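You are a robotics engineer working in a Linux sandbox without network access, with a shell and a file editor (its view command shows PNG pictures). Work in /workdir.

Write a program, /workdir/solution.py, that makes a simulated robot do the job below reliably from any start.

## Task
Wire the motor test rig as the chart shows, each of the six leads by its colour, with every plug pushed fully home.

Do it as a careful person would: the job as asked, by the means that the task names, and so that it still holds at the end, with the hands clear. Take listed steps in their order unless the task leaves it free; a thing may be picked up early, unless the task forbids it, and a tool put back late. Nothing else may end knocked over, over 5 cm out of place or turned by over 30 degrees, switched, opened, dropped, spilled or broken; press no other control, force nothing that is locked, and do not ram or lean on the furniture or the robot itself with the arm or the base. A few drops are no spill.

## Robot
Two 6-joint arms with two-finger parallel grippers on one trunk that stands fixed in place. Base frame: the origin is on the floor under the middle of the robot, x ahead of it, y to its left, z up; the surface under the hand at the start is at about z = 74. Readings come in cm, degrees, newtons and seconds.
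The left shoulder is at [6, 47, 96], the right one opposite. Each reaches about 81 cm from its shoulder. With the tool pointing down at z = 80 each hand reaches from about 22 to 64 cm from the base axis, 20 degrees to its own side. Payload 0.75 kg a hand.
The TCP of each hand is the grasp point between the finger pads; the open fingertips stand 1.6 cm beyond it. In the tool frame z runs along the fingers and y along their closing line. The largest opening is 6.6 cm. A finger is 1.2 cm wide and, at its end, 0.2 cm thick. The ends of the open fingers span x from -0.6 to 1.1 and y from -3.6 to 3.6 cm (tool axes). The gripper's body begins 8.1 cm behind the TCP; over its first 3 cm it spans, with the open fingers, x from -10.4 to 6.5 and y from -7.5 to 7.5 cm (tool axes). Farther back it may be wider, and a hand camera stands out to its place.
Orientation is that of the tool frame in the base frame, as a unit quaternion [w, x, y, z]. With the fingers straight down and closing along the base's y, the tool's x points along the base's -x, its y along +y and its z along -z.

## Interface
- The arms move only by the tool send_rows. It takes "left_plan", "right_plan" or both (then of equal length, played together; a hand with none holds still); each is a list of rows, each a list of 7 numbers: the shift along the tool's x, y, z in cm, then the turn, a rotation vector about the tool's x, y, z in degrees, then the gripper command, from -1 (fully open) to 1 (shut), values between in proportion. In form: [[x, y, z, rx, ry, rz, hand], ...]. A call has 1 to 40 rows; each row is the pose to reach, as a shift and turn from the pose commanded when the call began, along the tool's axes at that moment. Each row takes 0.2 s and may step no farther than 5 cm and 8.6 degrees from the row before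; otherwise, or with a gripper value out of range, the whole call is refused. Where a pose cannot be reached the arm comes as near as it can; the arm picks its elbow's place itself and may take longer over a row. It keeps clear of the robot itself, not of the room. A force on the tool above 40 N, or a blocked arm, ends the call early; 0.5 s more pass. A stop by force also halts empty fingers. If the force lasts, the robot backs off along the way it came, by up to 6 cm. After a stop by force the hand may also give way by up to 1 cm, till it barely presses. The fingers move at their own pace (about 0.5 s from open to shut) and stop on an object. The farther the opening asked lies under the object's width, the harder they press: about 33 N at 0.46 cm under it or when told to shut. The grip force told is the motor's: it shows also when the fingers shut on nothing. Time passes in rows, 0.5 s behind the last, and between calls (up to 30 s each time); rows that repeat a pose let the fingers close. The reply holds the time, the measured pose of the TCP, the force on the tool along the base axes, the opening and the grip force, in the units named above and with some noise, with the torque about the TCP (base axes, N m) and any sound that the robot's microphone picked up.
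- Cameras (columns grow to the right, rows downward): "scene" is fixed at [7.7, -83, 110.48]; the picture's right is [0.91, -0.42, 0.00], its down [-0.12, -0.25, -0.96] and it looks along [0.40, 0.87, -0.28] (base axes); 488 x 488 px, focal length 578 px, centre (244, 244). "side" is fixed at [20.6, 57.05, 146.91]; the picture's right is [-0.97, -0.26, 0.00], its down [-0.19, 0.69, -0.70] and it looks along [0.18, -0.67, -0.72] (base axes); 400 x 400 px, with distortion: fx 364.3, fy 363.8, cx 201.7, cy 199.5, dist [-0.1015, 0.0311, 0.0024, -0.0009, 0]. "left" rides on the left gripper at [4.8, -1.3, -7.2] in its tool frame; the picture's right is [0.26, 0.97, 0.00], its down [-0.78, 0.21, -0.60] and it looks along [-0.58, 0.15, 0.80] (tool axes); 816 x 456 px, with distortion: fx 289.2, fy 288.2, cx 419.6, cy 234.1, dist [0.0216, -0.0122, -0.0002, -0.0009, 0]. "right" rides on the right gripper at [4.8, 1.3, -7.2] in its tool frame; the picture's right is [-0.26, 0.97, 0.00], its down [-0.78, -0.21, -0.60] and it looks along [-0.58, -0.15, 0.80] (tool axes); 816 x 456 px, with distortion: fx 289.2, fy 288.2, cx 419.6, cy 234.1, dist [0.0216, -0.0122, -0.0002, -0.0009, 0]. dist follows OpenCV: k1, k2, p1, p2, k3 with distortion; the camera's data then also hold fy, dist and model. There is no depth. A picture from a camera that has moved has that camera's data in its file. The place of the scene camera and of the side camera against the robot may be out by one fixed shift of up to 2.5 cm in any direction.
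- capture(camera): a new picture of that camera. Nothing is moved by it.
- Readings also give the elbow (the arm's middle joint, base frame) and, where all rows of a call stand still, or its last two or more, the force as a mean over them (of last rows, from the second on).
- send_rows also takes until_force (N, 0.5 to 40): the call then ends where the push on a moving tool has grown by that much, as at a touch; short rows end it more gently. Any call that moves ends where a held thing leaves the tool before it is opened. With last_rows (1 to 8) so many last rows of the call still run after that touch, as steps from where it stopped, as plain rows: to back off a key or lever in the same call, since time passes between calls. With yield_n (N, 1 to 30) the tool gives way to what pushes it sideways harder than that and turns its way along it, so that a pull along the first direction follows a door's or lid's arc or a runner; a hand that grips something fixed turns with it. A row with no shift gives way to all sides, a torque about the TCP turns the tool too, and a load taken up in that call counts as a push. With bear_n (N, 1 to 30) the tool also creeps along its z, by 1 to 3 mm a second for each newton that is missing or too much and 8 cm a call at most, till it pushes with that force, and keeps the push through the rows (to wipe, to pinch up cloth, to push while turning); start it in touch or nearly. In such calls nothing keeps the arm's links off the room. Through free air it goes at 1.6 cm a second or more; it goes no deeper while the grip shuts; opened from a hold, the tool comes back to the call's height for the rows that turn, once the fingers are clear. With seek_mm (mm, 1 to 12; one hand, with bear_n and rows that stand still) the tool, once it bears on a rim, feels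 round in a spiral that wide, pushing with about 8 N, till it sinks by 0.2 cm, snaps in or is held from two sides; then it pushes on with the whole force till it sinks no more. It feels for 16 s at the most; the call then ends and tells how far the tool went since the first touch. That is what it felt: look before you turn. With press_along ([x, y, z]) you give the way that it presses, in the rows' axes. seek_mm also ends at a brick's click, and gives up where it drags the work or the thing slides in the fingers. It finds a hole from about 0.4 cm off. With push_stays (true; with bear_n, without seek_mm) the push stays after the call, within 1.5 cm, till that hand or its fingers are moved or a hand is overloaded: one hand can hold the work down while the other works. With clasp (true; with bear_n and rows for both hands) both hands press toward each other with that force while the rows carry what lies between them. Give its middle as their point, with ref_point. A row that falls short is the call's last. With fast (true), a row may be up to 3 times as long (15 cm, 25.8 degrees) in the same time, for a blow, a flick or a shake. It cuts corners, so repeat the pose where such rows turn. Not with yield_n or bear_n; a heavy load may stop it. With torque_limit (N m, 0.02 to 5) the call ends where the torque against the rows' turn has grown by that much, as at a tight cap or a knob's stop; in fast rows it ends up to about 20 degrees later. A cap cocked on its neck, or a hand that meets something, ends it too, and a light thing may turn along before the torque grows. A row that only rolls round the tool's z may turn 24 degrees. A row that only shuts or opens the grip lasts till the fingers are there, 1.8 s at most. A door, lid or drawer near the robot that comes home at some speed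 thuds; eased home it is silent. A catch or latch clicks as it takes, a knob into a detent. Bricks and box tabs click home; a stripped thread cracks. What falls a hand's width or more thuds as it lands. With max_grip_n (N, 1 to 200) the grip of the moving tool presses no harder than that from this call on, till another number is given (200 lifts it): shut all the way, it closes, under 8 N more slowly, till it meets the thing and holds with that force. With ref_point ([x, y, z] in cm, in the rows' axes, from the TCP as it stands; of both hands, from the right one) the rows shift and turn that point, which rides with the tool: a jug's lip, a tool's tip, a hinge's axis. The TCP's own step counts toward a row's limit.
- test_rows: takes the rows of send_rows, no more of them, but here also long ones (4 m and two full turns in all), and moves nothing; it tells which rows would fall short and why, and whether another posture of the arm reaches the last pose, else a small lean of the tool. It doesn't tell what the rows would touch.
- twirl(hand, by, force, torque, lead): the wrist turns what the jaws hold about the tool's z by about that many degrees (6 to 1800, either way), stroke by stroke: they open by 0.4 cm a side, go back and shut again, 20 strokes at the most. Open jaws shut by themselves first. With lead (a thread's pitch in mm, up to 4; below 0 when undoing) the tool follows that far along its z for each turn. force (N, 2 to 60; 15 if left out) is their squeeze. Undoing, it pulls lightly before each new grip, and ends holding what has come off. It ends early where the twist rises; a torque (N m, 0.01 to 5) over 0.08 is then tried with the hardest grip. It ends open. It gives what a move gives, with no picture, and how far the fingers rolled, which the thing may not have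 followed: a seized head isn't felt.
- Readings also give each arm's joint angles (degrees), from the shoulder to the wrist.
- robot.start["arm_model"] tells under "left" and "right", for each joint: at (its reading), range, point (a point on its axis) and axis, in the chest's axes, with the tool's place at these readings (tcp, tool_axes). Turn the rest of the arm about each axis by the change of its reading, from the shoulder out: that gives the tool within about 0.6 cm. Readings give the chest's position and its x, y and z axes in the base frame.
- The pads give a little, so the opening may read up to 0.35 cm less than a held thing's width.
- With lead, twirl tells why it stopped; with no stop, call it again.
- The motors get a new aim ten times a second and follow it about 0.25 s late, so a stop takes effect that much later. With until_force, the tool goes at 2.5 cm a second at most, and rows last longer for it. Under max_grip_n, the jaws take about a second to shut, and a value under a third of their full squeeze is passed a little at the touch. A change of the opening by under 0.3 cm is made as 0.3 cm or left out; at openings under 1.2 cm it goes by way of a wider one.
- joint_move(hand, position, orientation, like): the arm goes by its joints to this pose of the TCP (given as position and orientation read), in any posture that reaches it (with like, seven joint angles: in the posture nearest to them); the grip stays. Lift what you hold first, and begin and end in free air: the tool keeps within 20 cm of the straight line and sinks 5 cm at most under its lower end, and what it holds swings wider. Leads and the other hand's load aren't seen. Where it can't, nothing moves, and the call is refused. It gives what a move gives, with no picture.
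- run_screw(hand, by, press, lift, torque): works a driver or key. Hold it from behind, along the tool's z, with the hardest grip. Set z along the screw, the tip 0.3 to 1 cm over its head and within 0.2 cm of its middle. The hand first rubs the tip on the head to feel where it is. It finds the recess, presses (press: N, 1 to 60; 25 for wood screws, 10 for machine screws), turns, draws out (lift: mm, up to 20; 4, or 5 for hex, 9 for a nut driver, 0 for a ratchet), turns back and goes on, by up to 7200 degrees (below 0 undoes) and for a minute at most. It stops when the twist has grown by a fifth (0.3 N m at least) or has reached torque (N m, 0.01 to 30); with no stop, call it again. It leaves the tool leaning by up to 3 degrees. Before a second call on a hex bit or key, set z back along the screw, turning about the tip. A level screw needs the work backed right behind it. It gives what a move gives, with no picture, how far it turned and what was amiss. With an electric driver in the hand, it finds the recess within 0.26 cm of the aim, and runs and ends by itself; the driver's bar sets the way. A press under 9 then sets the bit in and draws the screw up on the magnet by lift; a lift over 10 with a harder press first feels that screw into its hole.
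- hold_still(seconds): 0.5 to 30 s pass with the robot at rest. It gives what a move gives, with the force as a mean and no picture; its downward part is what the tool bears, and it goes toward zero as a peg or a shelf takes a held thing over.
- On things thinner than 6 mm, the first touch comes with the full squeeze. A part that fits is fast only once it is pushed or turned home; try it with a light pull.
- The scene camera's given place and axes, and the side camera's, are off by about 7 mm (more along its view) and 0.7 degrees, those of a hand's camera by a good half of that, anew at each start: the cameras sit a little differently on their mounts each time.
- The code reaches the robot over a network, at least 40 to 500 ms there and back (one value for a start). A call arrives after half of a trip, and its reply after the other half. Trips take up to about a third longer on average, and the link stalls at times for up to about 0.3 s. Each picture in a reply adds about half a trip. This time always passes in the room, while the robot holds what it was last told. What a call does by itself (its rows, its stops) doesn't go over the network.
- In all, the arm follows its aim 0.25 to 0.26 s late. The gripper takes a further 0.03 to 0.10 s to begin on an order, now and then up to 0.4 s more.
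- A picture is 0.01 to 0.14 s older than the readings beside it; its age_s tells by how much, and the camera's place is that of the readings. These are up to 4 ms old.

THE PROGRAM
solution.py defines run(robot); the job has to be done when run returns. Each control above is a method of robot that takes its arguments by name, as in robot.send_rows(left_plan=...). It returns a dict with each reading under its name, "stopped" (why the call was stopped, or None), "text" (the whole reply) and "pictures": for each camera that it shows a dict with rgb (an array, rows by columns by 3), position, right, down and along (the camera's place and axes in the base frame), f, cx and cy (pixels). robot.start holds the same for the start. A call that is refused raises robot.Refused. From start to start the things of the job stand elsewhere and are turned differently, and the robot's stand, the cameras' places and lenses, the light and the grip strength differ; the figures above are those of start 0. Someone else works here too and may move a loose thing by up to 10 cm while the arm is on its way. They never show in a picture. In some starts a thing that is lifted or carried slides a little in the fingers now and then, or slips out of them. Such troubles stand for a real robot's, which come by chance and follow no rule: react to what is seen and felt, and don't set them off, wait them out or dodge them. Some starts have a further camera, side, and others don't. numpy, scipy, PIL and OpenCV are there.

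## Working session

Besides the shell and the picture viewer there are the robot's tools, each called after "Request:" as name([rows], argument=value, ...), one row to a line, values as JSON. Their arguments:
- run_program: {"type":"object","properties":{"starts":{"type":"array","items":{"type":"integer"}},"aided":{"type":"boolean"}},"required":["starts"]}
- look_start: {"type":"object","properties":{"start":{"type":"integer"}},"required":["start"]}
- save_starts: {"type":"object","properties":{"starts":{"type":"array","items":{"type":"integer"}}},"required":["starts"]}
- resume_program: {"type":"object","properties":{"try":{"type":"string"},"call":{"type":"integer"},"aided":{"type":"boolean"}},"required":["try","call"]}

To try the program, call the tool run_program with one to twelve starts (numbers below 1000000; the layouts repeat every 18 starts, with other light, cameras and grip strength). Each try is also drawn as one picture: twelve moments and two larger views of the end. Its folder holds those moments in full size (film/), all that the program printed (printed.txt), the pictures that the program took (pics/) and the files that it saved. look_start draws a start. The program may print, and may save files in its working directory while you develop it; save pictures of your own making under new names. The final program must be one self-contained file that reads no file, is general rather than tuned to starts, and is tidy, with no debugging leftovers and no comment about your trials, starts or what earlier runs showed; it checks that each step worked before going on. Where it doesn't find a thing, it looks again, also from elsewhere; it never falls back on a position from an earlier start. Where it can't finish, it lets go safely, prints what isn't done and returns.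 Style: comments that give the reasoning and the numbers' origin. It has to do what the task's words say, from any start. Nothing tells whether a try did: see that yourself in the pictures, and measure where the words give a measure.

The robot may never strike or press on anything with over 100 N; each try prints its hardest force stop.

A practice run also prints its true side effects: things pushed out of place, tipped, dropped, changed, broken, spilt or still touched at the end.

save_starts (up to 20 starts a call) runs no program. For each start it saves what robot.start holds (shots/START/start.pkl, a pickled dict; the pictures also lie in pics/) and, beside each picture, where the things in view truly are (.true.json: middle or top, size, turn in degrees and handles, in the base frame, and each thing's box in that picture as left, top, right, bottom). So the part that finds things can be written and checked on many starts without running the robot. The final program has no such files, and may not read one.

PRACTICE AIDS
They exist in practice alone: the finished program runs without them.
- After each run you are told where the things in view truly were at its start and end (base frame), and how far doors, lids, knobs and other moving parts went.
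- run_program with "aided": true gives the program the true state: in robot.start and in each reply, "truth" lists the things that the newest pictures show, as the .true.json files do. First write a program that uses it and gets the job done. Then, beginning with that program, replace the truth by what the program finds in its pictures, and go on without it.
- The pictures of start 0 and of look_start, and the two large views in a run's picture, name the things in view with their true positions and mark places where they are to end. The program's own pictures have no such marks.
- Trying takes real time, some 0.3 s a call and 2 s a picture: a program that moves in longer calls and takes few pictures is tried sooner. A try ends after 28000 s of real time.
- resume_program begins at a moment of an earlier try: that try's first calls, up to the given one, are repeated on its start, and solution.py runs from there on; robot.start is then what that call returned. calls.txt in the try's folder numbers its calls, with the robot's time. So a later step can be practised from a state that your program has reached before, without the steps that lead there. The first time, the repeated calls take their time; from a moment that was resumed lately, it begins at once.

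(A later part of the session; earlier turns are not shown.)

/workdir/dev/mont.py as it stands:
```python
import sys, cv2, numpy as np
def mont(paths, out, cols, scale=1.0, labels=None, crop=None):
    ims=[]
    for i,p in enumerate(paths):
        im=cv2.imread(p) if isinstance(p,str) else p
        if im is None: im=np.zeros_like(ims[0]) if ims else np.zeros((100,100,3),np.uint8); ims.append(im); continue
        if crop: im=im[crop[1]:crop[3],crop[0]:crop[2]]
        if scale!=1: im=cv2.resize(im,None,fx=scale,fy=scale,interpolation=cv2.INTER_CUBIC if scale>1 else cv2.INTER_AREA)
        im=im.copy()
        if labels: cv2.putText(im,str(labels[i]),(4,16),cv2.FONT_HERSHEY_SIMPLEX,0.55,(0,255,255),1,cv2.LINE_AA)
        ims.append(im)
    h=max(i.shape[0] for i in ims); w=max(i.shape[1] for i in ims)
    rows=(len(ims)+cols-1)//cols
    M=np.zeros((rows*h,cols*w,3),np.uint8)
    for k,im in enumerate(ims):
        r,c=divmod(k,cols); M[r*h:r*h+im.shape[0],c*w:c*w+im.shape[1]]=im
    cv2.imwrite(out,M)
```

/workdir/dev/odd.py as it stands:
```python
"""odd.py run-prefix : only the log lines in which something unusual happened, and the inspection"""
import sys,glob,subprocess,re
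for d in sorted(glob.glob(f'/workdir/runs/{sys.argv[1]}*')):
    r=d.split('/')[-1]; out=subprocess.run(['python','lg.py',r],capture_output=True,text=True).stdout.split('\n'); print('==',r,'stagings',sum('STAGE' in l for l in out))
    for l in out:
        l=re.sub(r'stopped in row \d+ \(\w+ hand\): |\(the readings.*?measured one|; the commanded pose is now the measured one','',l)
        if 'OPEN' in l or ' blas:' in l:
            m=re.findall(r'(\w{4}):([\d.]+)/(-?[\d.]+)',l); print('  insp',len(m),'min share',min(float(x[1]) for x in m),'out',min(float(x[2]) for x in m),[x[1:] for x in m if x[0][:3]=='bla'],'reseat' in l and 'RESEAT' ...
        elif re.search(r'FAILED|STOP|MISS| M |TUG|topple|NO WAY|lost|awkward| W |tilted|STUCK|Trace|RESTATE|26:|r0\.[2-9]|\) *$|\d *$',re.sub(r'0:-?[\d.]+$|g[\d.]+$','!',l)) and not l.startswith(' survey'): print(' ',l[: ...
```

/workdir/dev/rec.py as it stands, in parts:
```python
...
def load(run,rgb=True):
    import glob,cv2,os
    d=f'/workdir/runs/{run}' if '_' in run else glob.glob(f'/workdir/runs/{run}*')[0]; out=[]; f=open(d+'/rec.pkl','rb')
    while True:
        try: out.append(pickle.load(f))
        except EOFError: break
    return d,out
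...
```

```bash
cd /workdir/dev; cat src/80_job*
```

```text
# ------------------------------------------------------------------ the job

# A plug that is fully home is measured within 1.5 mm of its socket's face.
HOME = 0.22


def squared(held):
    """A plug's pose in the tool's frame once the jaws have centred it and set two faces against the pads."""
    ahead = unit(held[:3, 0] * [1, 0, 1])
    across = np.array([0, np.sign(held[1, 1]), 0])
    return pose(middle_of(held) * [1, 0, 1], np.c_[ahead, across, np.cross(ahead, across)]) @ pose([BODY / 2, 0, 0])


def shifted(plug, by, dip=0.0, roll=0.0):
    """A plug moved along its own axes and turned about its middle."""
    return plug @ pose(np.subtract(by, [BODY / 2, 0, 0]), rot([0, dip, 0]) @ rot([roll, 0, 0])) @ pose([BODY / 2, 0, 0])


class Job:
    def __init__(self, robot):
        self.link = Link(robot)
        self.arms = [Arm("left", self.link), Arm("right", self.link)]
        self.working = self.bench = None

    # ---- getting about

    def use(self, arm):
        """The arms share the middle of the table, so only one is out at a time."""
        if self.working not in (None, arm):
            self.travel(self.working, parked(self.working), gap=6.6)
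        self.working = arm

    def travel(self, arm, target, gap=None, height=8.0):
        """Goes up, across and down, above the plugs that are in their sockets."""
        def above(tool):
            return raised(tool, max(0, self.bench.table + height - tool[2, 3]))

        if above(arm.tool)[2, 3] > arm.tool[2, 3] + 1 and not arm.move(above(arm.tool)):
            return False
        if arm.astray:
            arm.restate()
        return arm.move(*arm.swing(arm.tool, above(target)), target, gap=gap)

    def descend(self, arm, site, pitch, opening, height=1.4):
        """Lowers the fingertips on to a level frame, after lining up at a height; tells whether they got there."""
        downward = pose(rotation=rot([0, 90, 0]))
        rail = Rail(arm, raised(site, height) @ downward, inv(fingertips(pitch)) @ downward)
        arm.grip = 1 - opening / 3.3
        # Stopping half a centimetre short means that a finger has landed on something.
        return rail.line_up((0, 0), 0.1) and rail.press(height, 0) and rail.tip[0] > height - 0.5

    # ---- looking

    def survey(self):
        """Calibrates both arms and finds the rig and the plugs; tells whether that worked."""
        left, right = self.arms
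        right.move(parked(right))
        views = []
        for shift in ((0, 0, 0), (-3, 3, 2), (-1, -3, 4)):
            fresh = [look_round(arm, shift) for arm in self.arms]
            views += sum(fresh, [])
            mounted = [calibrate_mount(arm, own[:4]) for arm, own in zip(self.arms, fresh)]
            # Well calibrated rays meet within about a third of a pixel.
            units = all(mounted) and calibrate_joints(self.arms, views) < 0.7 and find_rig(views)
            note("survey", mounted, units and units["driver"][:3, 3], left.offsets, right.offsets)
            if units:
                self.bench = Bench(self.arms, units)
                self.bench.chart(views)
                self.bench.loose = {lead: [fit.frame for fit in self.bench.map.plugs(lead)] for lead in LEADS}
                return True
        return False

    def look_down(self, place):
        """A picture from above a place on the table or, where the arms are too short for that, from straight behind it."""
        # Any farther forward, the gripper's body would come near the chart.
        x, y = np.clip(place[0], 26, self.bench.row[0, 3] - 6), np.clip(place[1], -70, 70)
        options = [(back + 4 * (arm is not self.working), arm, tool_pose([x - back, y, self.bench.table + 13], 0, 3 * back - 12))
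                   for arm in self.arms for back in range(14)]
        _, arm, target = min(options, key=lambda option: option[0] + 100 * max(0, 3 - option[1].slack(option[2])))
        self.use(arm)
        self.travel(arm, target, gap=6.6)
        return arm.look()

    def refind(self, lead):
        """Looks for a lead's loose plugs, first where they last lay and then ever farther from there."""
        bench, missing = self.bench, len(self.bench.open_sockets(lead))
        places = [middle_of(plug) for plug in bench.loose[lead]] or [apply(bench.row, [-12, 2.5 * lead.port, 0])]
        last = np.mean(places, axis=0)
        if norm(places[0] - last) < 5:
            places = [last]
        sweep = [apply(bench.row, [depth, along, 0]) for along in range(-40, 41, 10) for depth in (-7, -15, -23)]
        sweep = sorted(sweep, key=lambda place: norm(place - last))
        views, found = {}, []
        for place in places + sweep:
            views[self.look_down(place)] = place
            if len(views) >= len(places):
                bench.chart(list(views)[-4:])
                found = [fit.frame for fit in bench.map.plugs(lead, missing)]
                if len(found) == missing or found and len(views) >= len(places) + 2:
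                    break

        # What lies in the way is judged from nearly straight above, where height does not shift it sideways.
        def off_aim(view, plug):
            return np.abs((views[view] - middle_of(plug))[:2] / [6, 3.2]).max()

        for plug in found:
            if all(off_aim(view, plug) > 1 for view in views):
                views[self.look_down(middle_of(plug))] = middle_of(plug)
        if found:
            bench.chart(list(dict.fromkeys(min(views, key=lambda view: off_aim(view, plug)) for plug in found)))
        bench.loose[lead] = found
        note("  refind", lead.name, len(views), [(middle_of(f), round(heading_of(f)), round(roll_of(f))) for f in found])

    def close_look(self, arm, grasp):
        """The plug as seen from just above it, or None; it may have been moved meanwhile, or lie tilted."""
        view, fits = arm.look(), []
        for x, z, roll in itertools.product((0, -0.5, 0.5), (0, 0.4), (0, -25, 25)):
            # Tilted, a plug rests on its nose or its tail, with its middle higher.
            starts = [raised(shifted(grasp.plug, [x, 0, 0], dip, roll), z + abs(dip) / 45) for dip in (0, -12, 15)]
            fits += [fit_model([view], grasp.lead.solids(), start, [0.4, 0.4, 0.2, 5, 5, 6], (14, 9, 5, 3, 2))
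                     for start in starts]
            best = max(fits, key=lambda fit: fit.share - abs(dip_of(fit.frame)) / 200)
            if best.share > 0.55:
                break
        note("  hover", (x, z, roll), round(best.share, 2), round(dip_of(best.frame)), between(grasp.plug, best.frame), self.link.robot.n)
        return best.frame if best.share > 0.5 else None

    def in_hand(self, views, lead, held):
        """The plug's pose in the tool's frame as some pictures show it, or None."""
        views, prior, reaches = [view.from_tool() for view in views], squared(held), (10, 6, 4, 2, 2)
        best = fit_model(views, lead.solids(), prior, [0.15, 0.05, 0.15, 1, 4, 1], reaches)
        note("  in hand", round(best.share, 2), best.count, between(prior, best.frame), views[0].gap, self.link.robot.n)
        if best.share < 0.55:
            # It may have slid or swung between the pads; another pose has to fit clearly better to be believed.
            starts = [shifted(prior, [x, 0, z], dip) for x in (-0.6, 0, 0.6) for z in (-0.5, 0, 0.3) for dip in (-20, 0, 20)]
            fits = [fit_model(views, lead.solids(), start, [0.3, 0.05, 0.3, 1, 10, 1], reaches) for start in starts]
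            best = max([best] + [fit for fit in fits if fit.share > best.share + 0.1], key=lambda fit: fit.share)
            note("  in hand again", round(best.share, 2), best.count, between(prior, best.frame))
        return best.frame if best.share > 0.33 else None

    def fit_socket(self, socket, views, plug_in):
        """The socket as some pictures show it; taken from the posture in which it is entered, the arm's errors cancel."""
        frame = self.bench.units[socket.unit]
        parts = UNITS[socket.unit] + placed(self.bench.plugged_parts(socket), inv(frame))
        hidden = {view: placed(socket.lead.solids(), inv(frame) @ plug_in(view)) for view in views}
        fit = fit_model(views, lambda view: parts + hidden[view], frame, [0.2, 0.2, 0.15, 0.4, 0.4, 0.5], (8, 5, 3, 2, 2))
        note("  socket", round(fit.share, 2), fit.count, between(frame, fit.frame), fit.spread[:3])
        return socket.frame({socket.unit: fit.frame})

    def look_along(self, socket):
        """A picture of a socket from above and along the row, in which a plug stands out against the table."""
        home = socket.frame(self.bench.units)
        arms = sorted(self.arms, key=lambda arm: norm(arm.shoulder - home[:3, 3]))
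        targets = [(arm, home @ tool_pose([-5.5, 7 * arm.side, 6.5], -70 * arm.side, pitch))
                   for pitch in (0, 10, 20, 30) for arm in arms]
        arm, target = next((pair for pair in targets if within_reach(*pair)), targets[0])
        self.use(arm)
        self.travel(arm, target, gap=6.6)
        return arm.look()

    def seat_of(self, socket):
        """The socket as seen, and how far its plug stands out of it; that is infinite if there is none."""
        lead, expected, view = socket.lead, socket.frame(self.bench.units), self.look_along(socket)
        home = self.fit_socket(socket, [view], lambda view: expected)
        body, _, *tail = lead.solids()
        parts = [body, *tail] + placed(self.bench.plugged_parts(socket), inv(home))
        sigma = [0.3, 0.06, 0.06, 3 if len(lead.tip) == 3 else 20, 3, 3]
        fits = [fit_model([view], parts, home @ pose([-out, 0, 0]), sigma, (6, 4, 3, 2))
                for out in np.arange(0, lead.tip[0], 0.3)]
        best = max(fits, key=lambda fit: fit.share)
        note("  seated", lead.name, socket.unit, round(best.share, 2), best.count, between(home, best.frame), self.link.robot.n)
        # A plug shows on half of its outline or more, and an empty socket matches up to a sixth of it.
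        return home, -between(home, best.frame)[0] if best.share > 0.35 else np.inf

    # ---- handling

    def pick(self, way):
        """Takes a plug just off the table; gives the way as it was taken and the plug's pose in the tool's frame."""
        arm, bench, grasp, lead = way.arm, self.bench, way.grasp, way.grasp.lead
        self.use(arm)
        arrived = self.travel(arm, raised(grasp.site, 3.5) @ fingertips(way.pitch), grasp.opening + 0.6 if grasp.by_body else 4.0)
        plug = None if not arrived else self.close_look(arm, grasp) if grasp.back < DANGLING else grasp.plug
        if plug is None:
            return way, None
        site = pose((middle_of(plug) - middle_of(grasp.plug)) * [1, 1, 0]) @ grasp.site
        if grasp.by_body and abs(dip_of(plug)) > 6:
            site = raised(site, max(0, middle_of(plug)[2] - 0.7 - site[2, 3]))
        if abs(dip_of(plug) - bench.dips[lead]) > 6:
            bench.dips[lead] = round(dip_of(plug))
            if way.socket:
                way = bench.direct([grasp._replace(site=site)], way.socket)
                note("  tilted", way and way.pitch)
                if way is None or way.arm is not arm or not arm.move(raised(site, 3.5) @ fingertips(way.pitch)):
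                    return way, None
        # The pads give by about a millimetre; a cable caught beside the plug shows as a wider opening.
        low, high = (2 * lead.body[0] - 0.3, 2 * lead.body[0] - 0.01) if grasp.by_body else (0.08, 0.75)
        if grasp.by_body and on_its_side(grasp.plug, lead):
            low = 2 * lead.body[1] - 0.3
        if self.descend(arm, site, way.pitch, grasp.opening):
            arm.set_gap(0)
        note("  shut", arm.gap, self.link.reply[arm.hand + "_wrist_force"])
        if not low < arm.gap < high:
            self.let_go(arm, grasp.opening)
            return way, None
        held = inv(arm.tool) @ plug
        if grasp.draw:
            arm.move(grasp.drawn @ arm.tool, stride=1.0, free=False)
        return way, held

    def let_go(self, arm, opening):
        arm.set_gap(opening)
        arm.move(pose([-0.4, 0, 3]) @ arm.tool)

    def lay_down(self, way, site):
        """Carries what is held to a place, with the fingertips a little higher than they were when taking it."""
        arm, hand = way.arm, fingertips(way.pitch)
        # A plug that dangles from its cable would fold under it, unless the hand draws back as it sinks.
        dangling = max(0, way.grasp.back - BODY - RELIEF)
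        start = site @ pose([dangling, 0, 1.5 + 1.2 * dangling])
        if self.travel(arm, start @ hand, height=max(7, way.grasp.back + 1)) and arm.gap > 0.08:
            arm.move(raised(site, 0.15) @ hand, stride=2.0, free=False)
        self.let_go(arm, way.grasp.opening + 0.3)

    def move_aside(self, way):
        if way.spot is None:
            self.let_go(way.arm, way.grasp.opening)
            return
        site = way.spot @ pose([-way.grasp.back, 0, 0])
        self.lay_down(way, raised(site, way.grasp.site[2, 3] - site[2, 3]))
        plugs = self.bench.loose[way.grasp.lead]
        plugs[:] = [way.spot if plug is way.grasp.plug else plug for plug in plugs]

    def topple(self, lead, plug):
        """Tips a plug that stands on its narrow side over, by brushing across its top."""
        bench, way = self.bench, np.sign(roll_of(plug)) * (1 if abs(roll_of(plug)) < 75 else self.bench.chance.choice([1, -1]))
        # The fingertips pass above a plug that lies flat.
        site = flat_pose([*middle_of(plug)[:2], bench.table + 2 * lead.body[1] + 0.05], heading_of(plug))
        for pitch, arm in itertools.product((10, 20, 30, 40), self.arms):
            start, end = (site @ pose([0, side * way, 0]) for side in (-1.4, 1.8))
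            if all(bench.can_reach(arm, frame @ fingertips(pitch), 0) for frame in (start, end)):
                self.use(arm)
                if self.travel(arm, raised(start, 3) @ fingertips(pitch), gap=0) and self.descend(arm, start, pitch, 0, 0.8):
                    arm.move(end @ fingertips(pitch), stride=0.5, free=False)
                note("  topple", arm.hand, pitch, way, between(end @ fingertips(pitch), arm.tool))
                return

    def sight(self, way, held):
        """Carries the held plug up to its socket and measures both; gives the rail between them, or None."""
        arm, socket, lead = way.arm, way.socket, way.socket.lead
        rail = Rail(arm, socket.frame(self.bench.units), held, lead.tip[0])
        # A plug that slides in the fingers or slips out of them stops the arm on the way.
        if not any(arm.gap > lead.body[0] and self.travel(arm, lookout(rail.tool(rail.length))) for _ in range(2)):
            note("  lost", arm.gap)
            return None
        # A dark plug shows best against the table and a light one against the casing. With the hand
        # a little to the camera's side, the socket shows between the fingers.
        views = [arm.look()]
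        if not arm.move(rail.tool(-2.5, (-0.6 * arm.side, 0.8))):
            return None
        views.append(arm.look())
        rail.held = self.in_hand(views, lead, held)
        if rail.held is None:
            return None
        end = rail.tool(rail.length - 0.1)
        if not (within_reach(arm, end, care=0.5) and clear_of_rig(end, self.bench.row, 2) and arm.move(rail.tool(-0.9))):
            note("  awkward", arm.slack(end), arm.inverse(end), clear_of_rig(end, self.bench.row, 2))
            return None
        views.append(arm.look())
        fit = fit_model([view.from_tool() for view in views], lead.solids(), rail.held, [0.1, 0.05, 0.1, 1, 3, 1], (4, 3, 2, 2))
        note("  in hand all", round(fit.share, 2), fit.count, between(rail.held, fit.frame))
        rail.held = fit.frame
        rail.home = self.fit_socket(socket, views[1:], lambda view: view.tool @ rail.held)
        return rail

    def insert(self, way, held):
        """Brings the held plug into its socket; tells whether it stays there."""
        # A socket's chamfer catches the tip from about 1.2 mm off, so further tries are spread by a little more.
        for aims in ([(0, 0), (0, 0.15)], [(0, -0.15), (0, 0.08)], [(0.18, 0), (-0.18, 0)]):
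            rail = self.sight(way, squared(held))
            if rail is None:
                return False
            held = rail.held
            for aside in aims:
                note("  aim", aside)
                if rail.line_up(aside, (0.2, 0.05, 0.05)) and rail.push_home():
                    return True
                if not rail.withdraw():
                    note("  STUCK")
                    return True
                if way.arm.gap < way.socket.lead.body[0]:
                    return False
        return False

    def plug_in(self, way, held):
        arm, bench, lead = way.arm, self.bench, way.socket.lead
        others = [plug for plug in bench.loose[lead] if plug is not way.grasp.plug]
        if self.insert(way, held):
            self.let_go(arm, 2 * lead.body[0] + 0.9)
            bench.plugged.add(way.socket)
            bench.loose[lead] = others
            return True
        if arm.gap < 0.08:
            # It has slipped out, and lies somewhere below the hand.
            bench.loose[lead] = others + [flat_pose([*arm.tool[:2, 3], bench.table], 0)]
            self.let_go(arm, way.grasp.opening)
        else:
            arm.move(pose(-1.5 * bench.row[:3, 0]) @ arm.tool)
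            self.lay_down(way, way.grasp.site @ flat_pose((0, 0, 0), -way.grasp.skew))
        return False

    def plan(self, lead):
        """The next way for a lead, after a look at what the first pictures have left out."""
        bench = self.bench
        way = bench.next_way(lead)
        if way is None:
            # The fingers may have hidden the cable.
            places = [apply(plug, [-8, side, 0]) for plug in bench.loose[lead] for side in (4, -4)]
        elif way.spot is not None and norm(way.spot[:2, 3] - way.grasp.plug[:2, 3]) > 7:
            places = [middle_of(way.spot)]
        else:
            return way
        bench.chart(bench.map.views + [self.look_down(place) for place in places])
        return bench.next_way(lead)

    def wire(self, lead, patient):
        """Works on a lead until both its plugs are in, for at most eight attempts."""
        bench = self.bench
        for attempt in range(8):
            if not bench.open_sockets(lead):
                return
            checkpoint(self)
            self.refind(lead)
            tipped = [plug for plug in bench.loose[lead] if on_its_side(plug, lead)]
            # A lead that lies across its neighbour is twisted by it, and falls flat once that has been moved.
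            if not bench.loose[lead] or tipped and patient and attempt == 0:
                return
            way = self.plan(lead)
            if tipped and (way is None or way.socket is None) and attempt % 3 < 2:
                self.topple(lead, tipped[0])
                continue
            if way is None:
                note("NO WAY", lead.name)
                return
            note(lead.name, "->", way.socket.unit if way.socket else "TUG" if way.spot is None else "", way.arm.hand, way.pitch, "back", way.grasp.back, f"skew{way.grasp.skew}" * bool(way.grasp.skew), "open", round(way.grasp.opening, 1), "risk", round(way.grasp.risk, 2), "covered" * bool(way.grasp.draw), "" if way.spot is None else f"STAGE {way.spot[:2, 3]} {heading_of(way.spot):.0f}", "t", self.link.reply["time_s"], "call", self.link.robot.n)
            grasp = way.grasp
            way, held = self.pick(way)
            if held is None:
                note("  FAILED pick")
                bench.failed_grasps.append(grasp)
                bench.setbacks[lead] += 1
            elif way.socket is None:
                self.move_aside(way)
                bench.moves[lead] += 1
            elif self.plug_in(way, held):
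                bench.setbacks[lead] = bench.moves[lead] = bench.dips[lead] = 0
            else:
                note("  FAILED insert")
                bench.setbacks[lead] += 1

    def reseat(self, socket, home, out):
        """Takes hold of a plug that stands out of its socket, and pushes it home."""
        plug, opening = home @ pose([-out, 0, 0]), 2 * socket.lead.body[0] + 0.9
        site = plug @ pose([-1.45, 0, -0.4])
        for _, arm, pitch in sorted(self.bench.givers(socket), key=lambda giver: giver[0])[:1]:
            self.use(arm)
            if self.travel(arm, raised(site, 3.5) @ fingertips(pitch), opening) and self.descend(arm, site, pitch, opening):
                arm.set_gap(0)
                note("  reseat", arm.gap)
                Rail(arm, home, inv(arm.tool) @ plug, socket.lead.tip[0]).push_home()
            self.let_go(arm, opening)

    def inspect(self):
        """Looks at every socket, as the work on one lead may loosen another; gives those that are not in order."""
        bench, faults = self.bench, []
        for socket in sorted(SOCKETS, key=lambda socket: socket.frame(bench.units)[1, 3]):
            home, out = self.seat_of(socket)
            if HOME < out < np.inf:
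                self.reseat(socket, home, out)
                home, out = self.seat_of(socket)
            if out > HOME:
                faults.append(socket)
            bench.plugged = bench.plugged | {socket} if out < np.inf else bench.plugged - {socket}
        return faults

    def wire_all(self):
        """Goes over the leads until all are in, four times at most; gives the sockets that are left without their plugs."""
        faults = SOCKETS
        for turn in range(4):
            for k in (2, 0, 1, 3, 4, 5):
                self.wire(LEADS[k], patient=turn == 0)
            if turn or len(self.bench.plugged) == len(SOCKETS):
                checkpoint(self)
                faults = self.inspect()
                if not faults:
                    break
        return faults


def run(robot):
    job = Job(robot)
    if not (restore(job) or job.survey()):
        print("Not done: the rig could not be made out, so no lead was touched.")
        return
    faults = job.wire_all()
    job.use(None)
    for socket in faults:
        print(f"Not done: the {socket.lead.name} lead is not fully home in the {socket.unit}.")
    note("OPEN", [(socket.lead.name, socket.unit) for socket in faults], "t", job.link.reply["time_s"], "call", robot.n)
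```

```bash
cd /workdir/dev; export OMP_NUM_THREADS=1; sed -i 's|/(-?\[\\d.\]+)|/(-?\\d+\\.\\d+)|' odd.py; grep -n findall odd.py; python odd.py 020
```

```text
8:            m=re.findall(r'(\w{4}):([\d.]+)/(-?\d+\.\d+)',l); print('  insp',len(m),'min share',min(float(x[1]) for x in m),'out',min(float(x[2]) for x in m),[x[1:] for x in m if x[0][:3]=='bla'],'reseat' in l and 'RESEAT' or '',l[l.find('OPEN'):][:90] if 'OPEN' in l else '')
== 020_start54 stagings 3
  @47 blue1(46,1 34°)(43,5 27°) | Z motor L30 | h0.87..... g1.6 STOP 59 the held thing left the tool lost 0.0 FAILED insert
  @251 yellow1(50,-6 -63°) | TUG L10 b11.6 o1.6 r0.01 covered |.... g0.23
  insp 12 min share 0.0 out -0.05 [('0.68', '0.01'), ('0.78', '-0.02')]  
  @470 green4(41,-5 -72°) | driver L30 covered | h0.8^24 tilted 16... g1.6 i0.7 a0.7 s0.83 A..... 8:0.74 14:0.96* 0:0.9
  insp 12 min share 0.66 out -0.06 [('0.66', '0.02'), ('0.79', '-0.01')]  OPEN [] t 858.8 call 533 real 1212 cpu 56 
== 020_start55 stagings 1
  @280 white1(43,-20 27°) | driver R20 b1.0 o2.3 r0.01 | h0.82. g1.59 STOP 289 the held thing left the tool lost 0.0 FAILED insert
  insp 12 min share 0.54 out -0.04 [('0.54', '0.04'), ('0.56', '0.07')]  OPEN [] t 615.5 call 385 real 758 cpu 33 
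== 020_start58 stagings 1
  @253 white1(36,-22 25°)(38,-27 26°) | driver R30 skew-12 o3.0 | h0.81.. g1.6 i0.46 a0.47 s0.83 A.. 8:0.35 14:0.72 20:0.93* 0:0.72 MISS 276 [ 6.02  5.03 -2.73 -3.52  2.36 -5.58] [ 8.28  0.35  0.64  2.64  0.51 -0.12]
  @276 MISS 277 [ 4.12  3.27 -1.67 -2.04  1.98 -3.25] [ 5.47  0.29  0.19  2.35  0.7  -0.02] RESTATE [ 0.91 -0.57  1.24  1.23  1.08 -0.35]  axes: [[1.0, 0.0, 0.0], [0.0, 1.0, 0.0], [0.0, 0.0, 1.0]] white1(39,-27 -60°) | jog unit R30 | h0.83.... g1.58 i0.49 a0.53 s0.79 A.... 8:0.44 14:0.91* 0:0.89
  insp 13 min share 0.63 out -0.35 [('0.63', '0.02'), ('0.75', '-0.04')] RESEAT OPEN [] t 639.8 call 387 real 749 cpu 32 
== 020_start59 stagings 2
  @122 red1(41,4 -44°) | driver L30 skew-24 o3.5 | h0.77. g1.59 i0.69 a0.7 s0.83 A.. 8:0.08 STOP 140 the force on the tool passed its limit at 40 N  14:0.13 W A. 8:0.25 14:0.9* 0:0.89
  insp 12 min share 0.52 out -0.05 [('0.52', '-0.05'), ('0.77', '0.02')]  OPEN [] t 627.0 call 397 real 755 cpu 37 
== 020_start60 stagings 4
  @132 red1(44,-10 -29°) | driver R30 | h0.79^8 tilted 22.. g1.6 i0.68 a0.68 s0.84 A.. 8:0.39 14:0.86* 0:0.96
  @265 white1(45,-33 8° r-85)(45,-38 -12° r65)
  @316 white2(44,-32 15°)(45,-36 -16°) | driver R15 o2.3 r0.37 | h0.72... g1.6 i0.51 AGAIN0.7(0.04,0.27,-9.36) a0.72 s0.85 A.. 8:0.46 14:0.97* 0:0.94
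  @341 white1(48,-37 -14° r-89)
  @343 white1(48,-37 -22°) | R10 b4.1 o1.3 r0.74 covered STAGE [ 45.26 -41.18] -30 | h0.82. g0.2
  @356 white2(45,-37 169° r59)
  @365 white9(48,-38 150° r88)
  @387 white1(44,-38 -14° r31) | R10 b8.1 o1.3 r0.59 covered STAGE [ 43.75 -43.18] -35 | h0.38^-8 FAILED pick
  @391 white1(44,-38 167° r-55)
  @398 white9(48,-38 160°) NO WAY white
  insp 12 min share 0.17 out -0.36 [('0.62', '-0.02'), ('0.76', '-0.05')]  
  @445 white1(44,-38 -15° r-86).... d0.67 topple right 10 -1.0 [-0.14  0.98 -0.46 -1.18 -1.07 -1.22]
  @455 white2(43,-41 -42°) | jog unit R20 | h0.77^9 tilted 11. g1.6 i0.58 a0.58 s0.84 A.... 8:0.42 14:0.87* 0:0.86
  insp 12 min share 0.65 out -0.04 [('0.65', '-0.03'), ('0.79', '-0.04')]  OPEN [] t 839.5 call 508 real 980 cpu 76 
== 020_start61 stagings 2
  @70 blue1(45,-2 2°) | Z motor L30 | h0.82..... g1.59 i0.61 a0.6 s0.79 A..... 8:0.16 14:0.42 0:0.38 W A..... 8:0.04 14:0.63* 0:0.6
  @148 red1(43,2 -33°) | driver L30 | h0.77^11 tilted 19.. g1.62 i0.67 a0.68 s0.81 A... 8:0.51 14:0.94* 0:0.91
  @216 green1(39,-3 -67°) | driver R35 skew24 o3.5 | h0.89^7 tilted 28..... g3.48 FAILED pick
  insp 12 min share 0.65 out -0.09 [('0.65', '-0.0'), ('0.77', '-0.02')]  OPEN [] t 688.0 call 423 real 808 cpu 35 
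== 020_start62 stagings 1
  @181 green1(41,23 -6°) | driver L30 | h0.85.. g1.6 i0.66 a0.66 s0.76 A..... 8:0.18 14:0.62 STOP 204 the arm was blocked 20:0.79*
  insp 12 min share 0.51 out -0.05 [('0.61', '0.03'), ('0.51', '0.04')]  OPEN [] t 580.1 call 372 real 713 cpu 33 
== 020_start65 stagings 2
  @123 red1(43,8 -30°) | driver L30 | h0.84... d0.28 g1.6 i0.67 a0.66 s0.79 A.. 8:0.38 14:0.75 STOP 144 the arm was blocked 20:0.92*
  insp 12 min share 0.57 out -0.05 [('0.57', '0.01'), ('0.74', '-0.02')]  OPEN [] t 672.7 call 388 real 778 cpu 36 
== 020_start66 stagings 0
  @142 green1(45,36 -29°)(42,31 -29°) | Y motor L15 | h0.94.. g1.59 i0.44 AGAIN0.89(-0.07,-0.36,-15.63) awkward 14.114830931807873 [16.78 34.33 91.05  0.24 55.14 16.98] False FAILED insert
  insp 12 min share 0.54 out -0.15 [('0.54', '-0.02'), ('0.66', '-0.15')]  OPEN [] t 669.5 call 377 real 784 cpu 31 
== 020_start68 stagings 1
  @189 green1(38,-3 -67°) | driver R25 skew12 o3.0 | h0.82^7 tilted 23.... g1.58 i0.66 a0.67 s0.85 A.. 8:0.55 14:0.99* 0:0.98
  insp 12 min share 0.7 out -0.05 [('0.7', '0.03'), ('0.77', '0.03')]  OPEN [] t 704.1 call 388 real 811 cpu 32 
== 020_start70 stagings 1
  @186 green1(38,-3 -62°) | driver R25 skew12 o3.0 | h0.8^8 tilted 27..... g1.6 i0.64 a0.65 s0.83 A.... 8:0.47 14:0.92* 0:0.93
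  insp 12 min share 0.73 out -0.05 [('0.73', '0.01'), ('0.8', '-0.01')]  OPEN [] t 591.8 call 377 real 734 cpu 31 
== 020_start71 stagings 2
  @189 green1(39,-3 -66°) | driver R15 | h0.91 tilted 14.. g1.59 i0.72 a0.72 s0.89 A.. 8:0.26 14:0.78* 0:0.87
  @301 white1(45,-22 27°) | driver R20 | h0.83^7 tilted 18. g1.59 i0.48 a0.49 s0.82 A... 8:0.44 14:0.89* 0:0.89
  insp 12 min share 0.65 out -0.06 [('0.65', '-0.01'), ('0.79', '-0.02')]  OPEN [] t 608.6 call 402 real 756 cpu 37 
```

```bash
cd /workdir/dev; export OMP_NUM_THREADS=1; python lg.py 020_start54 150 480 | cut -c1-330; grep -n "pop" ../runs/020_start54/calls.txt | head; head -5 ../runs/020_start54/calls.txt | cut -c1-300; cat cl.py; cat pv.py
```

```text
@173 green1(43,22 -4°)(43,28 -3°) | Y motor L20 | h0.96... g1.6 i0.73 a0.73 s0.83 A... 8:0.48 14:0.98* 0:0.94
@197 green1(43,22 -6°) | driver L30 b2.0 r0.01 | h0.85.. g1.58 i0.65 a0.65 s0.83 A.. 8:0.57 14:1.01* 0:0.98
@219 yellow4(38,-11 -77°)(44,-7 -64°) | probe R30 o2.3 | h0.68.... g1.2 i0.51 a0.51 s0.84 A... 8:0.72 14:1.59* 0:1.56
@251 yellow1(50,-6 -63°) | TUG L10 b11.6 o1.6 r0.01 covered |.... g0.23
@268 yellow5(48,0 -28°) | L10 b5.6 o1.3 covered STAGE [42.38 13.56] 65 | h0.79^12..... g0.13
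@298 yellow1(43,12 53°) | driver R33 o2.3 | h0.71^13.. g1.2 i0.58 a0.59 s0.87 A... 8:0.69 14:1.38 20:1.58* 0:1.56
@324 white1(41,-24 -35°)(44,-20 -35°) | jog unit R30 | h0.82... g1.6 i0.54 a0.53 s0.75 A..... 8:0.45 14:0.96* 0:0.97
@350 white1(45,-20 26°) | R10 b3.6 o1.7 covered STAGE [ 45.93 -24.39] 12 | h0.76... d0.26 g0.49
@365 white1(45,-24 17°) | driver R30 skew-12 o3.0 | h0.79.... g1.6 i0.56 a0.55 s0.83 A..... 8:0.34 14:0.93* 0:0.93
@393 black1(44,-39 -17°)(45,-33 -16°) | driver R30 o2.3 | h0.74... g1.2 i0.61 a0.6 s0.88 A.... 8:0.46 14:1.0* 0:0.97
@418 black1(44,-38 -51°) | supply R20 o2.3 | h0.8.... g1.2 i0.66 a0.6 s0.97 A..... 8:0.55 14:0.99* 0:0.95
@445 s0.91 blas:0.68/0.01 s0.81 whij:0.87/-0.01 s0.77 yelp:0.95/-0.02 s0.72 blad:0.78/-0.02 s0.65 whid:0.9/-0.04 s0.7 yeld:0.98/-0.05 s0.82 blud:0.96/-0.02 s0.75 gred:0.0/0.0 s0.75 redd:0.95/0.05 s0.69 bluZ:0.96/-0.04 s0.67 redX:0.94/0.03 s0.68 greY:0.93/0.02
@470 green4(41,-5 -72°) | driver L30 covered | h0.8^24 tilted 16... g1.6 i0.7 a0.7 s0.83 A..... 8:0.74 14:0.96* 0:0.9
1 2.2 s send_rows
2 4.8 s send_rows
3 5.0 s capture
4 7.1 s send_rows
5 7.2 s capture
"""cl.py run a b : list calls"""
import sys,numpy as np,os
from rec import load
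np.set_printoptions(precision=2,suppress=True,linewidth=220)
d,L=load(sys.argv[1]); a,b=map(int,sys.argv[2:4]); base=0
first=open(d+'/log.txt').readline().split()
if first[0]=='@': base=int(first[1])
for n,(name,kw,r) in enumerate(L):
    n+=base
    if a<=n<=b:
        if name=='capture': print(n,'capture'); continue
        h='left' if 'left_plan' in kw or kw.get('hand')=='left' else 'right'
        rows=kw.get(h+'_plan',[[0]*7])
        print(n,name[:4],h[0],len(rows),np.array(rows[-1]),{k:v for k,v in kw.items() if 'plan' not in k} or '',r[h+'_position'],r[h+'_wrist_force'],r[h+'_finger_gap'],r[h+'_joint angles'] if len(sys.argv)>4 else '',str(r['stopped'] or '')[:150],r.get('heard') or '')
"""pv.py run out cols scale calls... : montage of a run's captures by call number (a:b ranges), turned upright"""
import sys,cv2,glob,os,numpy as np
from mont import mont
from rec import picfiles,load
d,L=load(sys.argv[1]); F=picfiles(d); base=0
if os.path.exists(d+'/log.txt'):
    first=open(d+'/log.txt').readline().split()
    if first[0]=='@': base=int(first[1])
calls=[n+base for n,(name,_,_) in enumerate(L) if name=='capture']; F=F[-len(calls):] if base else F
want=set()
for a in sys.argv[5:]: want|=set(range(*map(int,a.split(':')))) if ':' in a else {int(a)}
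sel=[(c,f) for c,f in zip(calls,F) if c in want]
ims=[(255*(cv2.imread(f)[::-1,::-1]/255.)**0.7).astype(np.uint8) for c,f in sel]
mont(ims,f'/workdir/v/{sys.argv[2]}.png',int(sys.argv[3]),float(sys.argv[4]),labels=[f'{c} {os.path.basename(f)[4:9]}' for c,f in sel])
```

```bash
cd /workdir/dev; export OMP_NUM_THREADS=1; python lg.py 020_start58 250 400 | cut -c1-600; python cl.py 020_start58 268 280 j
```

```text
@253 white1(36,-22 25°)(38,-27 26°) | driver R30 skew-12 o3.0 | h0.81.. g1.6 i0.46 a0.47 s0.83 A.. 8:0.35 14:0.72 20:0.93* 0:0.72 MISS 276 [ 6.02  5.03 -2.73 -3.52  2.36 -5.58] [ 8.28  0.35  0.64  2.64  0.51 -0.12]
@276 MISS 277 [ 4.12  3.27 -1.67 -2.04  1.98 -3.25] [ 5.47  0.29  0.19  2.35  0.7  -0.02] RESTATE [ 0.91 -0.57  1.24  1.23  1.08 -0.35]  axes: [[1.0, 0.0, 0.0], [0.0, 1.0, 0.0], [0.0, 0.0, 1.0]] white1(39,-27 -60°) | jog unit R30 | h0.83.... g1.58 i0.49 a0.53 s0.79 A.... 8:0.44 14:0.91* 0:0.89
@304 black1(42,-38 8°)(42,-33 8°) | driver R30 skew-12 o2.6 | h0.76.. g1.2 i0.69 a0.66 s0.85 A... 8:0.47 14:0.97* 0:0.99
@327 black1(43,-38 -49°) | supply R20 o2.3 | h0.86. g1.18 i0.64 a0.55 s0.97 A.... 8:0.7 14:1.01* 0:1.0
@350 s0.83 blas:0.63/0.02 s0.7 whij:0.82/-0.0 s0.79 yelp:0.95/0.01 s0.62 blad:0.75/-0.04 s0.6 whid:0.88/-0.35.. reseat 1.6 14:0.9 STOP 367 stopped in row 5 (right hand): the arm was blocked; the commanded pose is now the measured one 20:0.88 s0.69 whid:0.87/-0.03 s0.7 yeld:0.96/-0.06 s0.83 blud:0.96/-0.03 s0.75 gred:0.94/-0.03 s0.72 redd:0.97/-0.03 s0.67 bluZ:0.95/0.03 s0.69 redX:0.93/0.03 s0.69 greY:0.92/0.02 OPEN [] t 639.8 call 387 real 749 cpu 32 
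268 capture
269 send r 9 [-0.97  0.11  0.22 -0.36 -0.34  0.07  1.  ]  [48.42, -10.21, 79.07] [-4.6, -5.2, 1.7] 1.6 [49.9, 42.1, 0.0, 87.2, -48.5, 35.6, 81.3]  
270 send r 9 [-0.14  0.    0.01  0.   -0.    0.    1.  ]  [48.54, -10.16, 79.14] [-4.1, -5.7, 2.6] 1.6 [49.7, 42.1, 0.0, 86.7, -47.5, 35.9, 80.4]  
271 send r 5 [-2.59 -2.27  1.17  1.37 -1.03  1.82  1.  ]  [49.06, -10.18, 79.14] [-14.2, -6.6, 1.5] 1.6 [49.3, 42.8, 0.0, 85.4, -47.0, 36.4, 79.0]  
272 send r 5 [-1.88 -1.73  0.85  1.04 -0.8   1.33  1.  ]  [49.43, -10.19, 79.16] [-25.6, -6.1, 3.9] 1.6 [48.9, 43.1, 0.0, 84.6, -46.4, 36.3, 78.0]  
273 send r 5 [-1.49 -1.66  0.58  0.97 -0.81  1.29  1.  ]  [49.63, -10.18, 79.19] [-33.3, -10.1, 6.5] 1.58 [48.9, 43.3, 0.0, 84.2, -46.6, 36.5, 78.3]  snap
274 send r 5 [ 5.37  5.23 -2.4  -3.36  2.64 -4.44  1.  ]  [49.44, -10.13, 79.17] [16.1, -4.0, 4.6] 1.58 [49.0, 43.4, 0.0, 83.9, -45.5, 37.2, 77.9]  
275 send r 1 [ 0.    0.    0.    0.   -0.    0.    0.22]  [46.7, -8.45, 78.36] [4.5, -6.4, 2.5] 2.62 [52.2, 43.5, 0.0, 84.9, -44.1, 37.8, 78.7]  
276 send r 2 [ 0.82  1.91 -4.63 -0.89  1.56 -0.57  0.22]  [39.6, -3.62, 80.36] [3.3, 7.3, -3.1] 2.58 [60.8, 40.0, 0.0, 86.1, -38.8, 41.0, 75.5]  
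277 send r 2 [ 3.19  4.35 -3.4  -3.14  1.72 -3.38  0.22]  [34.77, -1.02, 81.17] [0.9, 1.5, -4.2] 2.58 [66.3, 38.6, 0.0, 86.1, -35.1, 43.2, 73.7]  
278 join r 1 [0 0 0 0 0 0 0] {'hand': 'right', 'position': [41.29991446670381, -4.525168823621045, 83.0851279580275], 'orientation': [0.2751498675167361, -0.08389524641373358, 0.9576462208164243, 0.012955840023775726], 'like': [58.848155448167226, 37.02285788810759, 0.0, 85.97973165235352, -37.866410336854905, 42.21295161089832, 74.10400462531514]} [41.29, -5.14, 81.56] [3.3, 6.3, -2.5] 2.58 [58.5, 38.5, 0.0, 86.1, -37.7, 42.3, 74.0]  
279 send r 11 [  3.63 -21.81  -6.68  -0.23  42.95   6.12  -1.  ]  [38.29, -26.98, 86.25] [7.3, 3.6, -3.1] 6.58 [29.4, 21.3, 0.0, 100.9, 4.9, 69.0, 23.5]  
280 capture
```

```bash
cd /workdir/dev; export OMP_NUM_THREADS=1; python - <<'E'
from rec import load
d,L=load('020_start58')
for n in (272,273,274,275):
    print(n,L[n][2]['text'][:900].replace('\n',' | ')); print({k:v for k,v in L[n][2].items() if k not in('text','pictures') and not k.startswith('left') and not k.startswith('chest')})
import glob
for r in ('020_start54',):
    d,L=load(r)
    for n,(a,k,x) in enumerate(L):
        if x.get('heard') : print(r,n,x['heard'])
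E
python cl.py 020_start59 132 146 j; python cl.py 020_start62 200 208 j
```

```text
272 time_s: 451.1 | left_position: [29.35, 40.32, 100.51] | left_orientation: [-0.092, 0.01, 0.996, -0.001] | left_wrist_force: [0.7, -0.3, -0.5] | left_ft_torque: [0.03, -0.05, -0.01] | left_finger_gap: 6.58 | left_gripper_force: 0.1 | left_joint angles: [13.9, -14.1, 0.0, 116.4, 2.5, 87.9, 12.3] | left_elbow: [4.5, 47.39, 126.5] | right_position: [49.43, -10.19, 79.16] | right_orientation: [0.303, -0.044, 0.952, -0.009] | right_wrist_force: [-25.6, -6.1, 3.9] | right_ft_torque: [0.07, 0.28, -0.03] | right_finger_gap: 1.6 | right_gripper_force: 33.5 | right_joint angles: [48.9, 43.1, 0.0, 84.6, -46.4, 36.3, 78.0] | right_elbow: [22.3, -28.3, 113.8] | right joints allow a turn about the tool's z of: [90.0, -250.0] | chest position: [-0.05, 0.01, 96.01] | chest axes: [[1.0, 0.0, 0.0005], [0.0, 1.0, 0.0], [-0.0005, 0.0, 1.0]]
{'stopped': None, 'time_s': 451.1, 'right_position': [49.43, -10.19, 79.16], 'right_orientation': [0.303, -0.044, 0.952, -0.009], 'right_wrist_force': [-25.6, -6.1, 3.9], 'right_ft_torque': [0.07, 0.28, -0.03], 'right_finger_gap': 1.6, 'right_gripper_force': 33.5, 'right_joint angles': [48.9, 43.1, 0.0, 84.6, -46.4, 36.3, 78.0], 'right_elbow': [22.3, -28.3, 113.8], "right joints allow a turn about the tool's z of": [90.0, -250.0]}
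273 time_s: 452.8 | left_position: [29.36, 40.32, 100.51] | left_orientation: [-0.092, 0.01, 0.996, -0.001] | left_wrist_force: [1.1, 0.1, -0.4] | left_ft_torque: [-0.01, -0.03, 0.02] | left_finger_gap: 6.58 | left_gripper_force: 0.0 | left_joint angles: [13.9, -14.1, 0.0, 116.4, 2.5, 87.9, 12.3] | left_elbow: [4.5, 47.39, 126.5] | right_position: [49.63, -10.18, 79.19] | right_orientation: [0.305, -0.042, 0.951, -0.009] | right_wrist_force: [-33.3, -10.1, 6.5] | right_ft_torque: [0.13, 0.34, -0.01] | right_finger_gap: 1.58 | right_gripper_force: 33.3 | right_joint angles: [48.9, 43.3, 0.0, 84.2, -46.6, 36.5, 78.3] | right_elbow: [22.4, -28.22, 113.69] | right joints allow a turn about the tool's z of: [90.0, -250.0] | chest position: [-0.06, -0.01, 95.99] | chest axes: [[1.0, 0.0, 0.0007], [0.0, 1.0, 0.0001], [-0.0007, -0.0001, 1.0]] | heard: snap
{'stopped': None, 'time_s': 452.8, 'right_position': [49.63, -10.18, 79.19], 'right_orientation': [0.305, -0.042, 0.951, -0.009], 'right_wrist_force': [-33.3, -10.1, 6.5], 'right_ft_torque': [0.13, 0.34, -0.01], 'right_finger_gap': 1.58, 'right_gripper_force': 33.3, 'right_joint angles': [48.9, 43.3, 0.0, 84.2, -46.6, 36.5, 78.3], 'right_elbow': [22.4, -28.22, 113.69], "right joints allow a turn about the tool's z of": [90.0, -250.0], 'heard': 'snap'}
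274 time_s: 455.0 | left_position: [29.35, 40.32, 100.51] | left_orientation: [-0.092, 0.01, 0.996, -0.001] | left_wrist_force: [0.5, -0.7, 0.0] | left_ft_torque: [-0.02, -0.01, 0.02] | left_finger_gap: 6.58 | left_gripper_force: 0.0 | left_joint angles: [13.9, -14.1, 0.0, 116.4, 2.5, 87.9, 12.3] | left_elbow: [4.5, 47.39, 126.5] | right_position: [49.44, -10.13, 79.17] | right_orientation: [0.301, -0.036, 0.953, -0.01] | right_wrist_force: [16.1, -4.0, 4.6] | right_ft_torque: [-0.02, -0.46, 0.07] | right_finger_gap: 1.58 | right_gripper_force: 32.5 | right_joint angles: [49.0, 43.4, 0.0, 83.9, -45.5, 37.2, 77.9] | right_elbow: [22.3, -28.2, 113.72] | right joints allow a turn about the tool's z of: [90.0, -250.0] | chest position: [0.04, -0.01, 96.01] | chest axes: [[1.0, 0.0, -0.0002], [0.0, 1.0, 0.0001], [0.0002, -0.0001, 1.0]]
{'stopped': None, 'time_s': 455.0, 'right_position': [49.44, -10.13, 79.17], 'right_orientation': [0.301, -0.036, 0.953, -0.01], 'right_wrist_force': [16.1, -4.0, 4.6], 'right_ft_torque': [-0.02, -0.46, 0.07], 'right_finger_gap': 1.58, 'right_gripper_force': 32.5, 'right_joint angles': [49.0, 43.4, 0.0, 83.9, -45.5, 37.2, 77.9], 'right_elbow': [22.3, -28.2, 113.72], "right joints allow a turn about the tool's z of": [90.0, -250.0]}
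275 time_s: 456.1 | left_position: [29.35, 40.32, 100.51] | left_orientation: [-0.092, 0.01, 0.996, -0.001] | left_wrist_force: [0.2, 0.3, 0.0] | left_mean force: [0.12, -0.24, -0.21] | left_ft_torque: [0.03, -0.03, 0.01] | left_finger_gap: 6.58 | left_gripper_force: 0.1 | left_joint angles: [13.9, -14.1, 0.0, 116.4, 2.5, 87.9, 12.3] | left_elbow: [4.5, 47.39, 126.5] | right_position: [46.7, -8.45, 78.36] | right_orientation: [0.287, -0.048, 0.957, -0.008] | right_wrist_force: [4.5, -6.4, 2.5] | right_mean force: [7.79, -7.22, 3.13] | right_ft_torque: [-0.12, -0.04, -0.14] | right_finger_gap: 2.62 | right_gripper_force: 1.4 | right_joint angles: [52.2, 43.5, 0.0, 84.9, -44.1, 37.8, 78.7] | right_elbow: [21.3, -27.33, 113.69] | right joints allow a turn about the tool's z of: [90.0, -250.0] | chest position: [0.02, -0.02, 96.01] | chest axes: [[1.0, 0.0, 0.0], [0.0, 1.0, 0.0002], [0.0, -0.0002, 1.0]]
{'stopped': None, 'time_s': 456.1, 'right_position': [46.7, -8.45, 78.36], 'right_orientation': [0.287, -0.048, 0.957, -0.008], 'right_wrist_force': [4.5, -6.4, 2.5], 'right_mean force': [7.79, -7.22, 3.13], 'right_ft_torque': [-0.12, -0.04, -0.14], 'right_finger_gap': 2.62, 'right_gripper_force': 1.4, 'right_joint angles': [52.2, 43.5, 0.0, 84.9, -44.1, 37.8, 78.7], 'right_elbow': [21.3, -27.33, 113.69], "right joints allow a turn about the tool's z of": [90.0, -250.0]}
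020_start54 82 snap
020_start54 104 snap
020_start54 129 snap
020_start54 170 snap
020_start54 194 snap
020_start54 216 snap
020_start54 248 snap
020_start54 295 pop
020_start54 321 snap
020_start54 347 snap
020_start54 390 snap
020_start54 415 snap
020_start54 442 snap
020_start54 503 snap
132 capture
133 send l 3 [ -5.99  -0.98   3.58   1.17 -15.07  -0.13   1.  ]  [46.71, -2.06, 80.72] [-5.5, 7.9, 0.7] 1.59 [58.6, 59.4, 0.0, 47.1, -32.3, 59.8, 72.8]  
134 capture
135 send l 1 [-0.73  0.61  1.7   0.07 -0.4  -0.25  1.  ]  [48.38, -1.4, 79.63] [-5.3, 8.5, 2.2] 1.59 [57.0, 61.2, 0.0, 46.0, -32.7, 58.2, 72.5]  
136 capture
137 send l 9 [-0.41  0.02  0.38 -0.35  0.43 -0.62  1.  ]  [48.76, -1.57, 79.53] [-6.7, 9.6, 2.0] 1.59 [56.8, 62.3, 0.0, 44.1, -32.7, 58.6, 72.4]  
138 send l 9 [-0.28  0.06  0.03 -0.02 -0.   -0.01  1.  ]  [49.14, -1.54, 79.69] [-6.3, 8.4, 3.0] 1.59 [56.5, 62.8, 0.0, 42.6, -32.4, 59.3, 71.7]  
139 send l 5 [-4.17  2.86  1.83 -1.9  -1.74 -2.72  1.  ]  [49.29, -1.61, 79.69] [-19.0, 8.4, 7.0] 1.59 [56.5, 64.2, 0.0, 39.8, -31.7, 61.2, 69.9]  
140 send l 5 [-2.96  2.22  1.36 -1.5  -1.36 -2.    1.  ]  [49.34, -1.65, 79.64] [3.7, -8.8, 4.1] 1.59 [56.5, 65.0, 0.0, 38.2, -31.7, 62.4, 69.6] stopped in row 5 (left hand): the force on the tool passed its limit at 40 N (the readings are from after the stop); the commanded pose is now the mea 
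141 send l 4 [ 0.6  -0.   -1.66  2.02 -1.26 -0.77  1.  ]  [47.86, -1.39, 79.46] [9.1, -12.3, -4.0] 1.59 [57.5, 60.2, 0.0, 48.5, -33.7, 56.8, 74.1]  
142 send l 9 [-0.32  0.34  1.86 -1.1   1.    0.21  1.  ]  [49.15, -1.46, 79.85] [-6.3, 10.1, 1.8] 1.59 [56.4, 61.6, 0.0, 44.9, -32.6, 57.5, 72.0]  
143 send l 5 [-4.16  2.86  1.83 -1.9  -1.72 -2.73  1.  ]  [49.45, -1.54, 79.77] [-22.9, 14.0, 5.0] 1.59 [56.2, 63.5, 0.0, 41.1, -31.7, 59.9, 70.0]  
144 send l 5 [-2.96  2.21  1.36 -1.48 -1.36 -2.    1.  ]  [50.08, -1.49, 79.74] [-27.7, 11.5, 4.5] 1.59 [55.7, 64.4, 0.0, 39.5, -31.7, 60.0, 69.2]  snap
145 send l 5 [ 6.51 -4.57 -3.14  3.32  3.06  4.68  1.  ]  [50.07, -1.47, 79.75] [2.9, -6.3, 4.7] 1.59 [55.7, 64.3, 0.0, 39.7, -31.7, 59.9, 69.3]  
146 send l 1 [ 0.    0.    0.    0.   -0.    0.    0.22]  [50.14, -1.34, 79.47] [3.5, -5.9, 0.1] 2.58 [55.5, 64.2, 0.0, 40.2, -31.7, 59.5, 69.8]  
200 send l 9 [ 0.03 -0.03 -0.04 -0.   -0.    0.    1.  ]  [49.13, 1.08, 79.14] [-6.4, 10.2, 0.5] 1.6 [53.2, 60.3, 0.0, 46.1, -23.8, 60.9, 57.5]  
201 send l 9 [ 0.    0.04  0.01 -0.   -0.   -0.    1.  ]  [49.21, 1.15, 79.1] [-6.6, 9.4, 1.6] 1.6 [53.2, 60.7, 0.0, 45.3, -23.7, 61.6, 57.1]  
202 send l 5 [-3.75  3.23  1.26 -1.55 -1.53 -2.79  1.  ]  [49.46, 1.04, 79.09] [-23.7, 14.7, 3.4] 1.6 [53.0, 61.5, 0.0, 43.7, -23.3, 62.3, 56.2]  
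203 send l 5 [-2.64  2.49  0.94 -1.27 -1.17 -2.09  1.  ]  [49.89, 1.04, 79.06] [-24.2, 10.1, 1.3] 1.6 [52.7, 62.4, 0.0, 42.1, -23.5, 62.8, 55.9]  
204 send l 5 [-1.34  0.26 -0.24  0.78 -1.64 -0.39  1.  ]  [50.05, 1.11, 79.09] [-5.2, 4.5, 4.2] 1.6 [52.6, 62.4, 0.0, 42.1, -23.6, 62.7, 55.8] stopped in row 5 (left hand): the arm was blocked; the commanded pose is now the measured one snap
205 send l 1 [-0.   -0.    0.   -0.   -0.   -0.    0.22]  [50.05, 1.11, 79.1] [-3.5, 4.9, 0.5] 2.59 [52.6, 62.4, 0.0, 42.1, -23.6, 62.7, 55.8]  
206 send l 1 [-1.32  0.09 -3.84  0.24 -0.71 -0.21  0.22]  [49.78, 1.06, 82.09] [7.5, -10.3, -1.0] 2.59 [52.9, 59.1, 0.0, 42.8, -23.6, 64.8, 55.5]  
207 send l 15 [ 14.53  38.48 -23.93   6.03  37.41   0.21  -1.  ]  [29.17, 40.12, 100.36] [5.1, -0.8, -0.1] 6.59 [12.8, -13.9, 0.0, 116.7, 4.5, 88.0, 6.2]  
208 send r 13 [-14.58  29.84  12.26  -0.23   3.55   0.35  -1.  ]  [42.41, -9.13, 87.07] [-7.5, -7.6, -0.2] 6.59 [42.7, 45.3, 0.0, 56.7, 9.1, 85.1, 40.7]  
```

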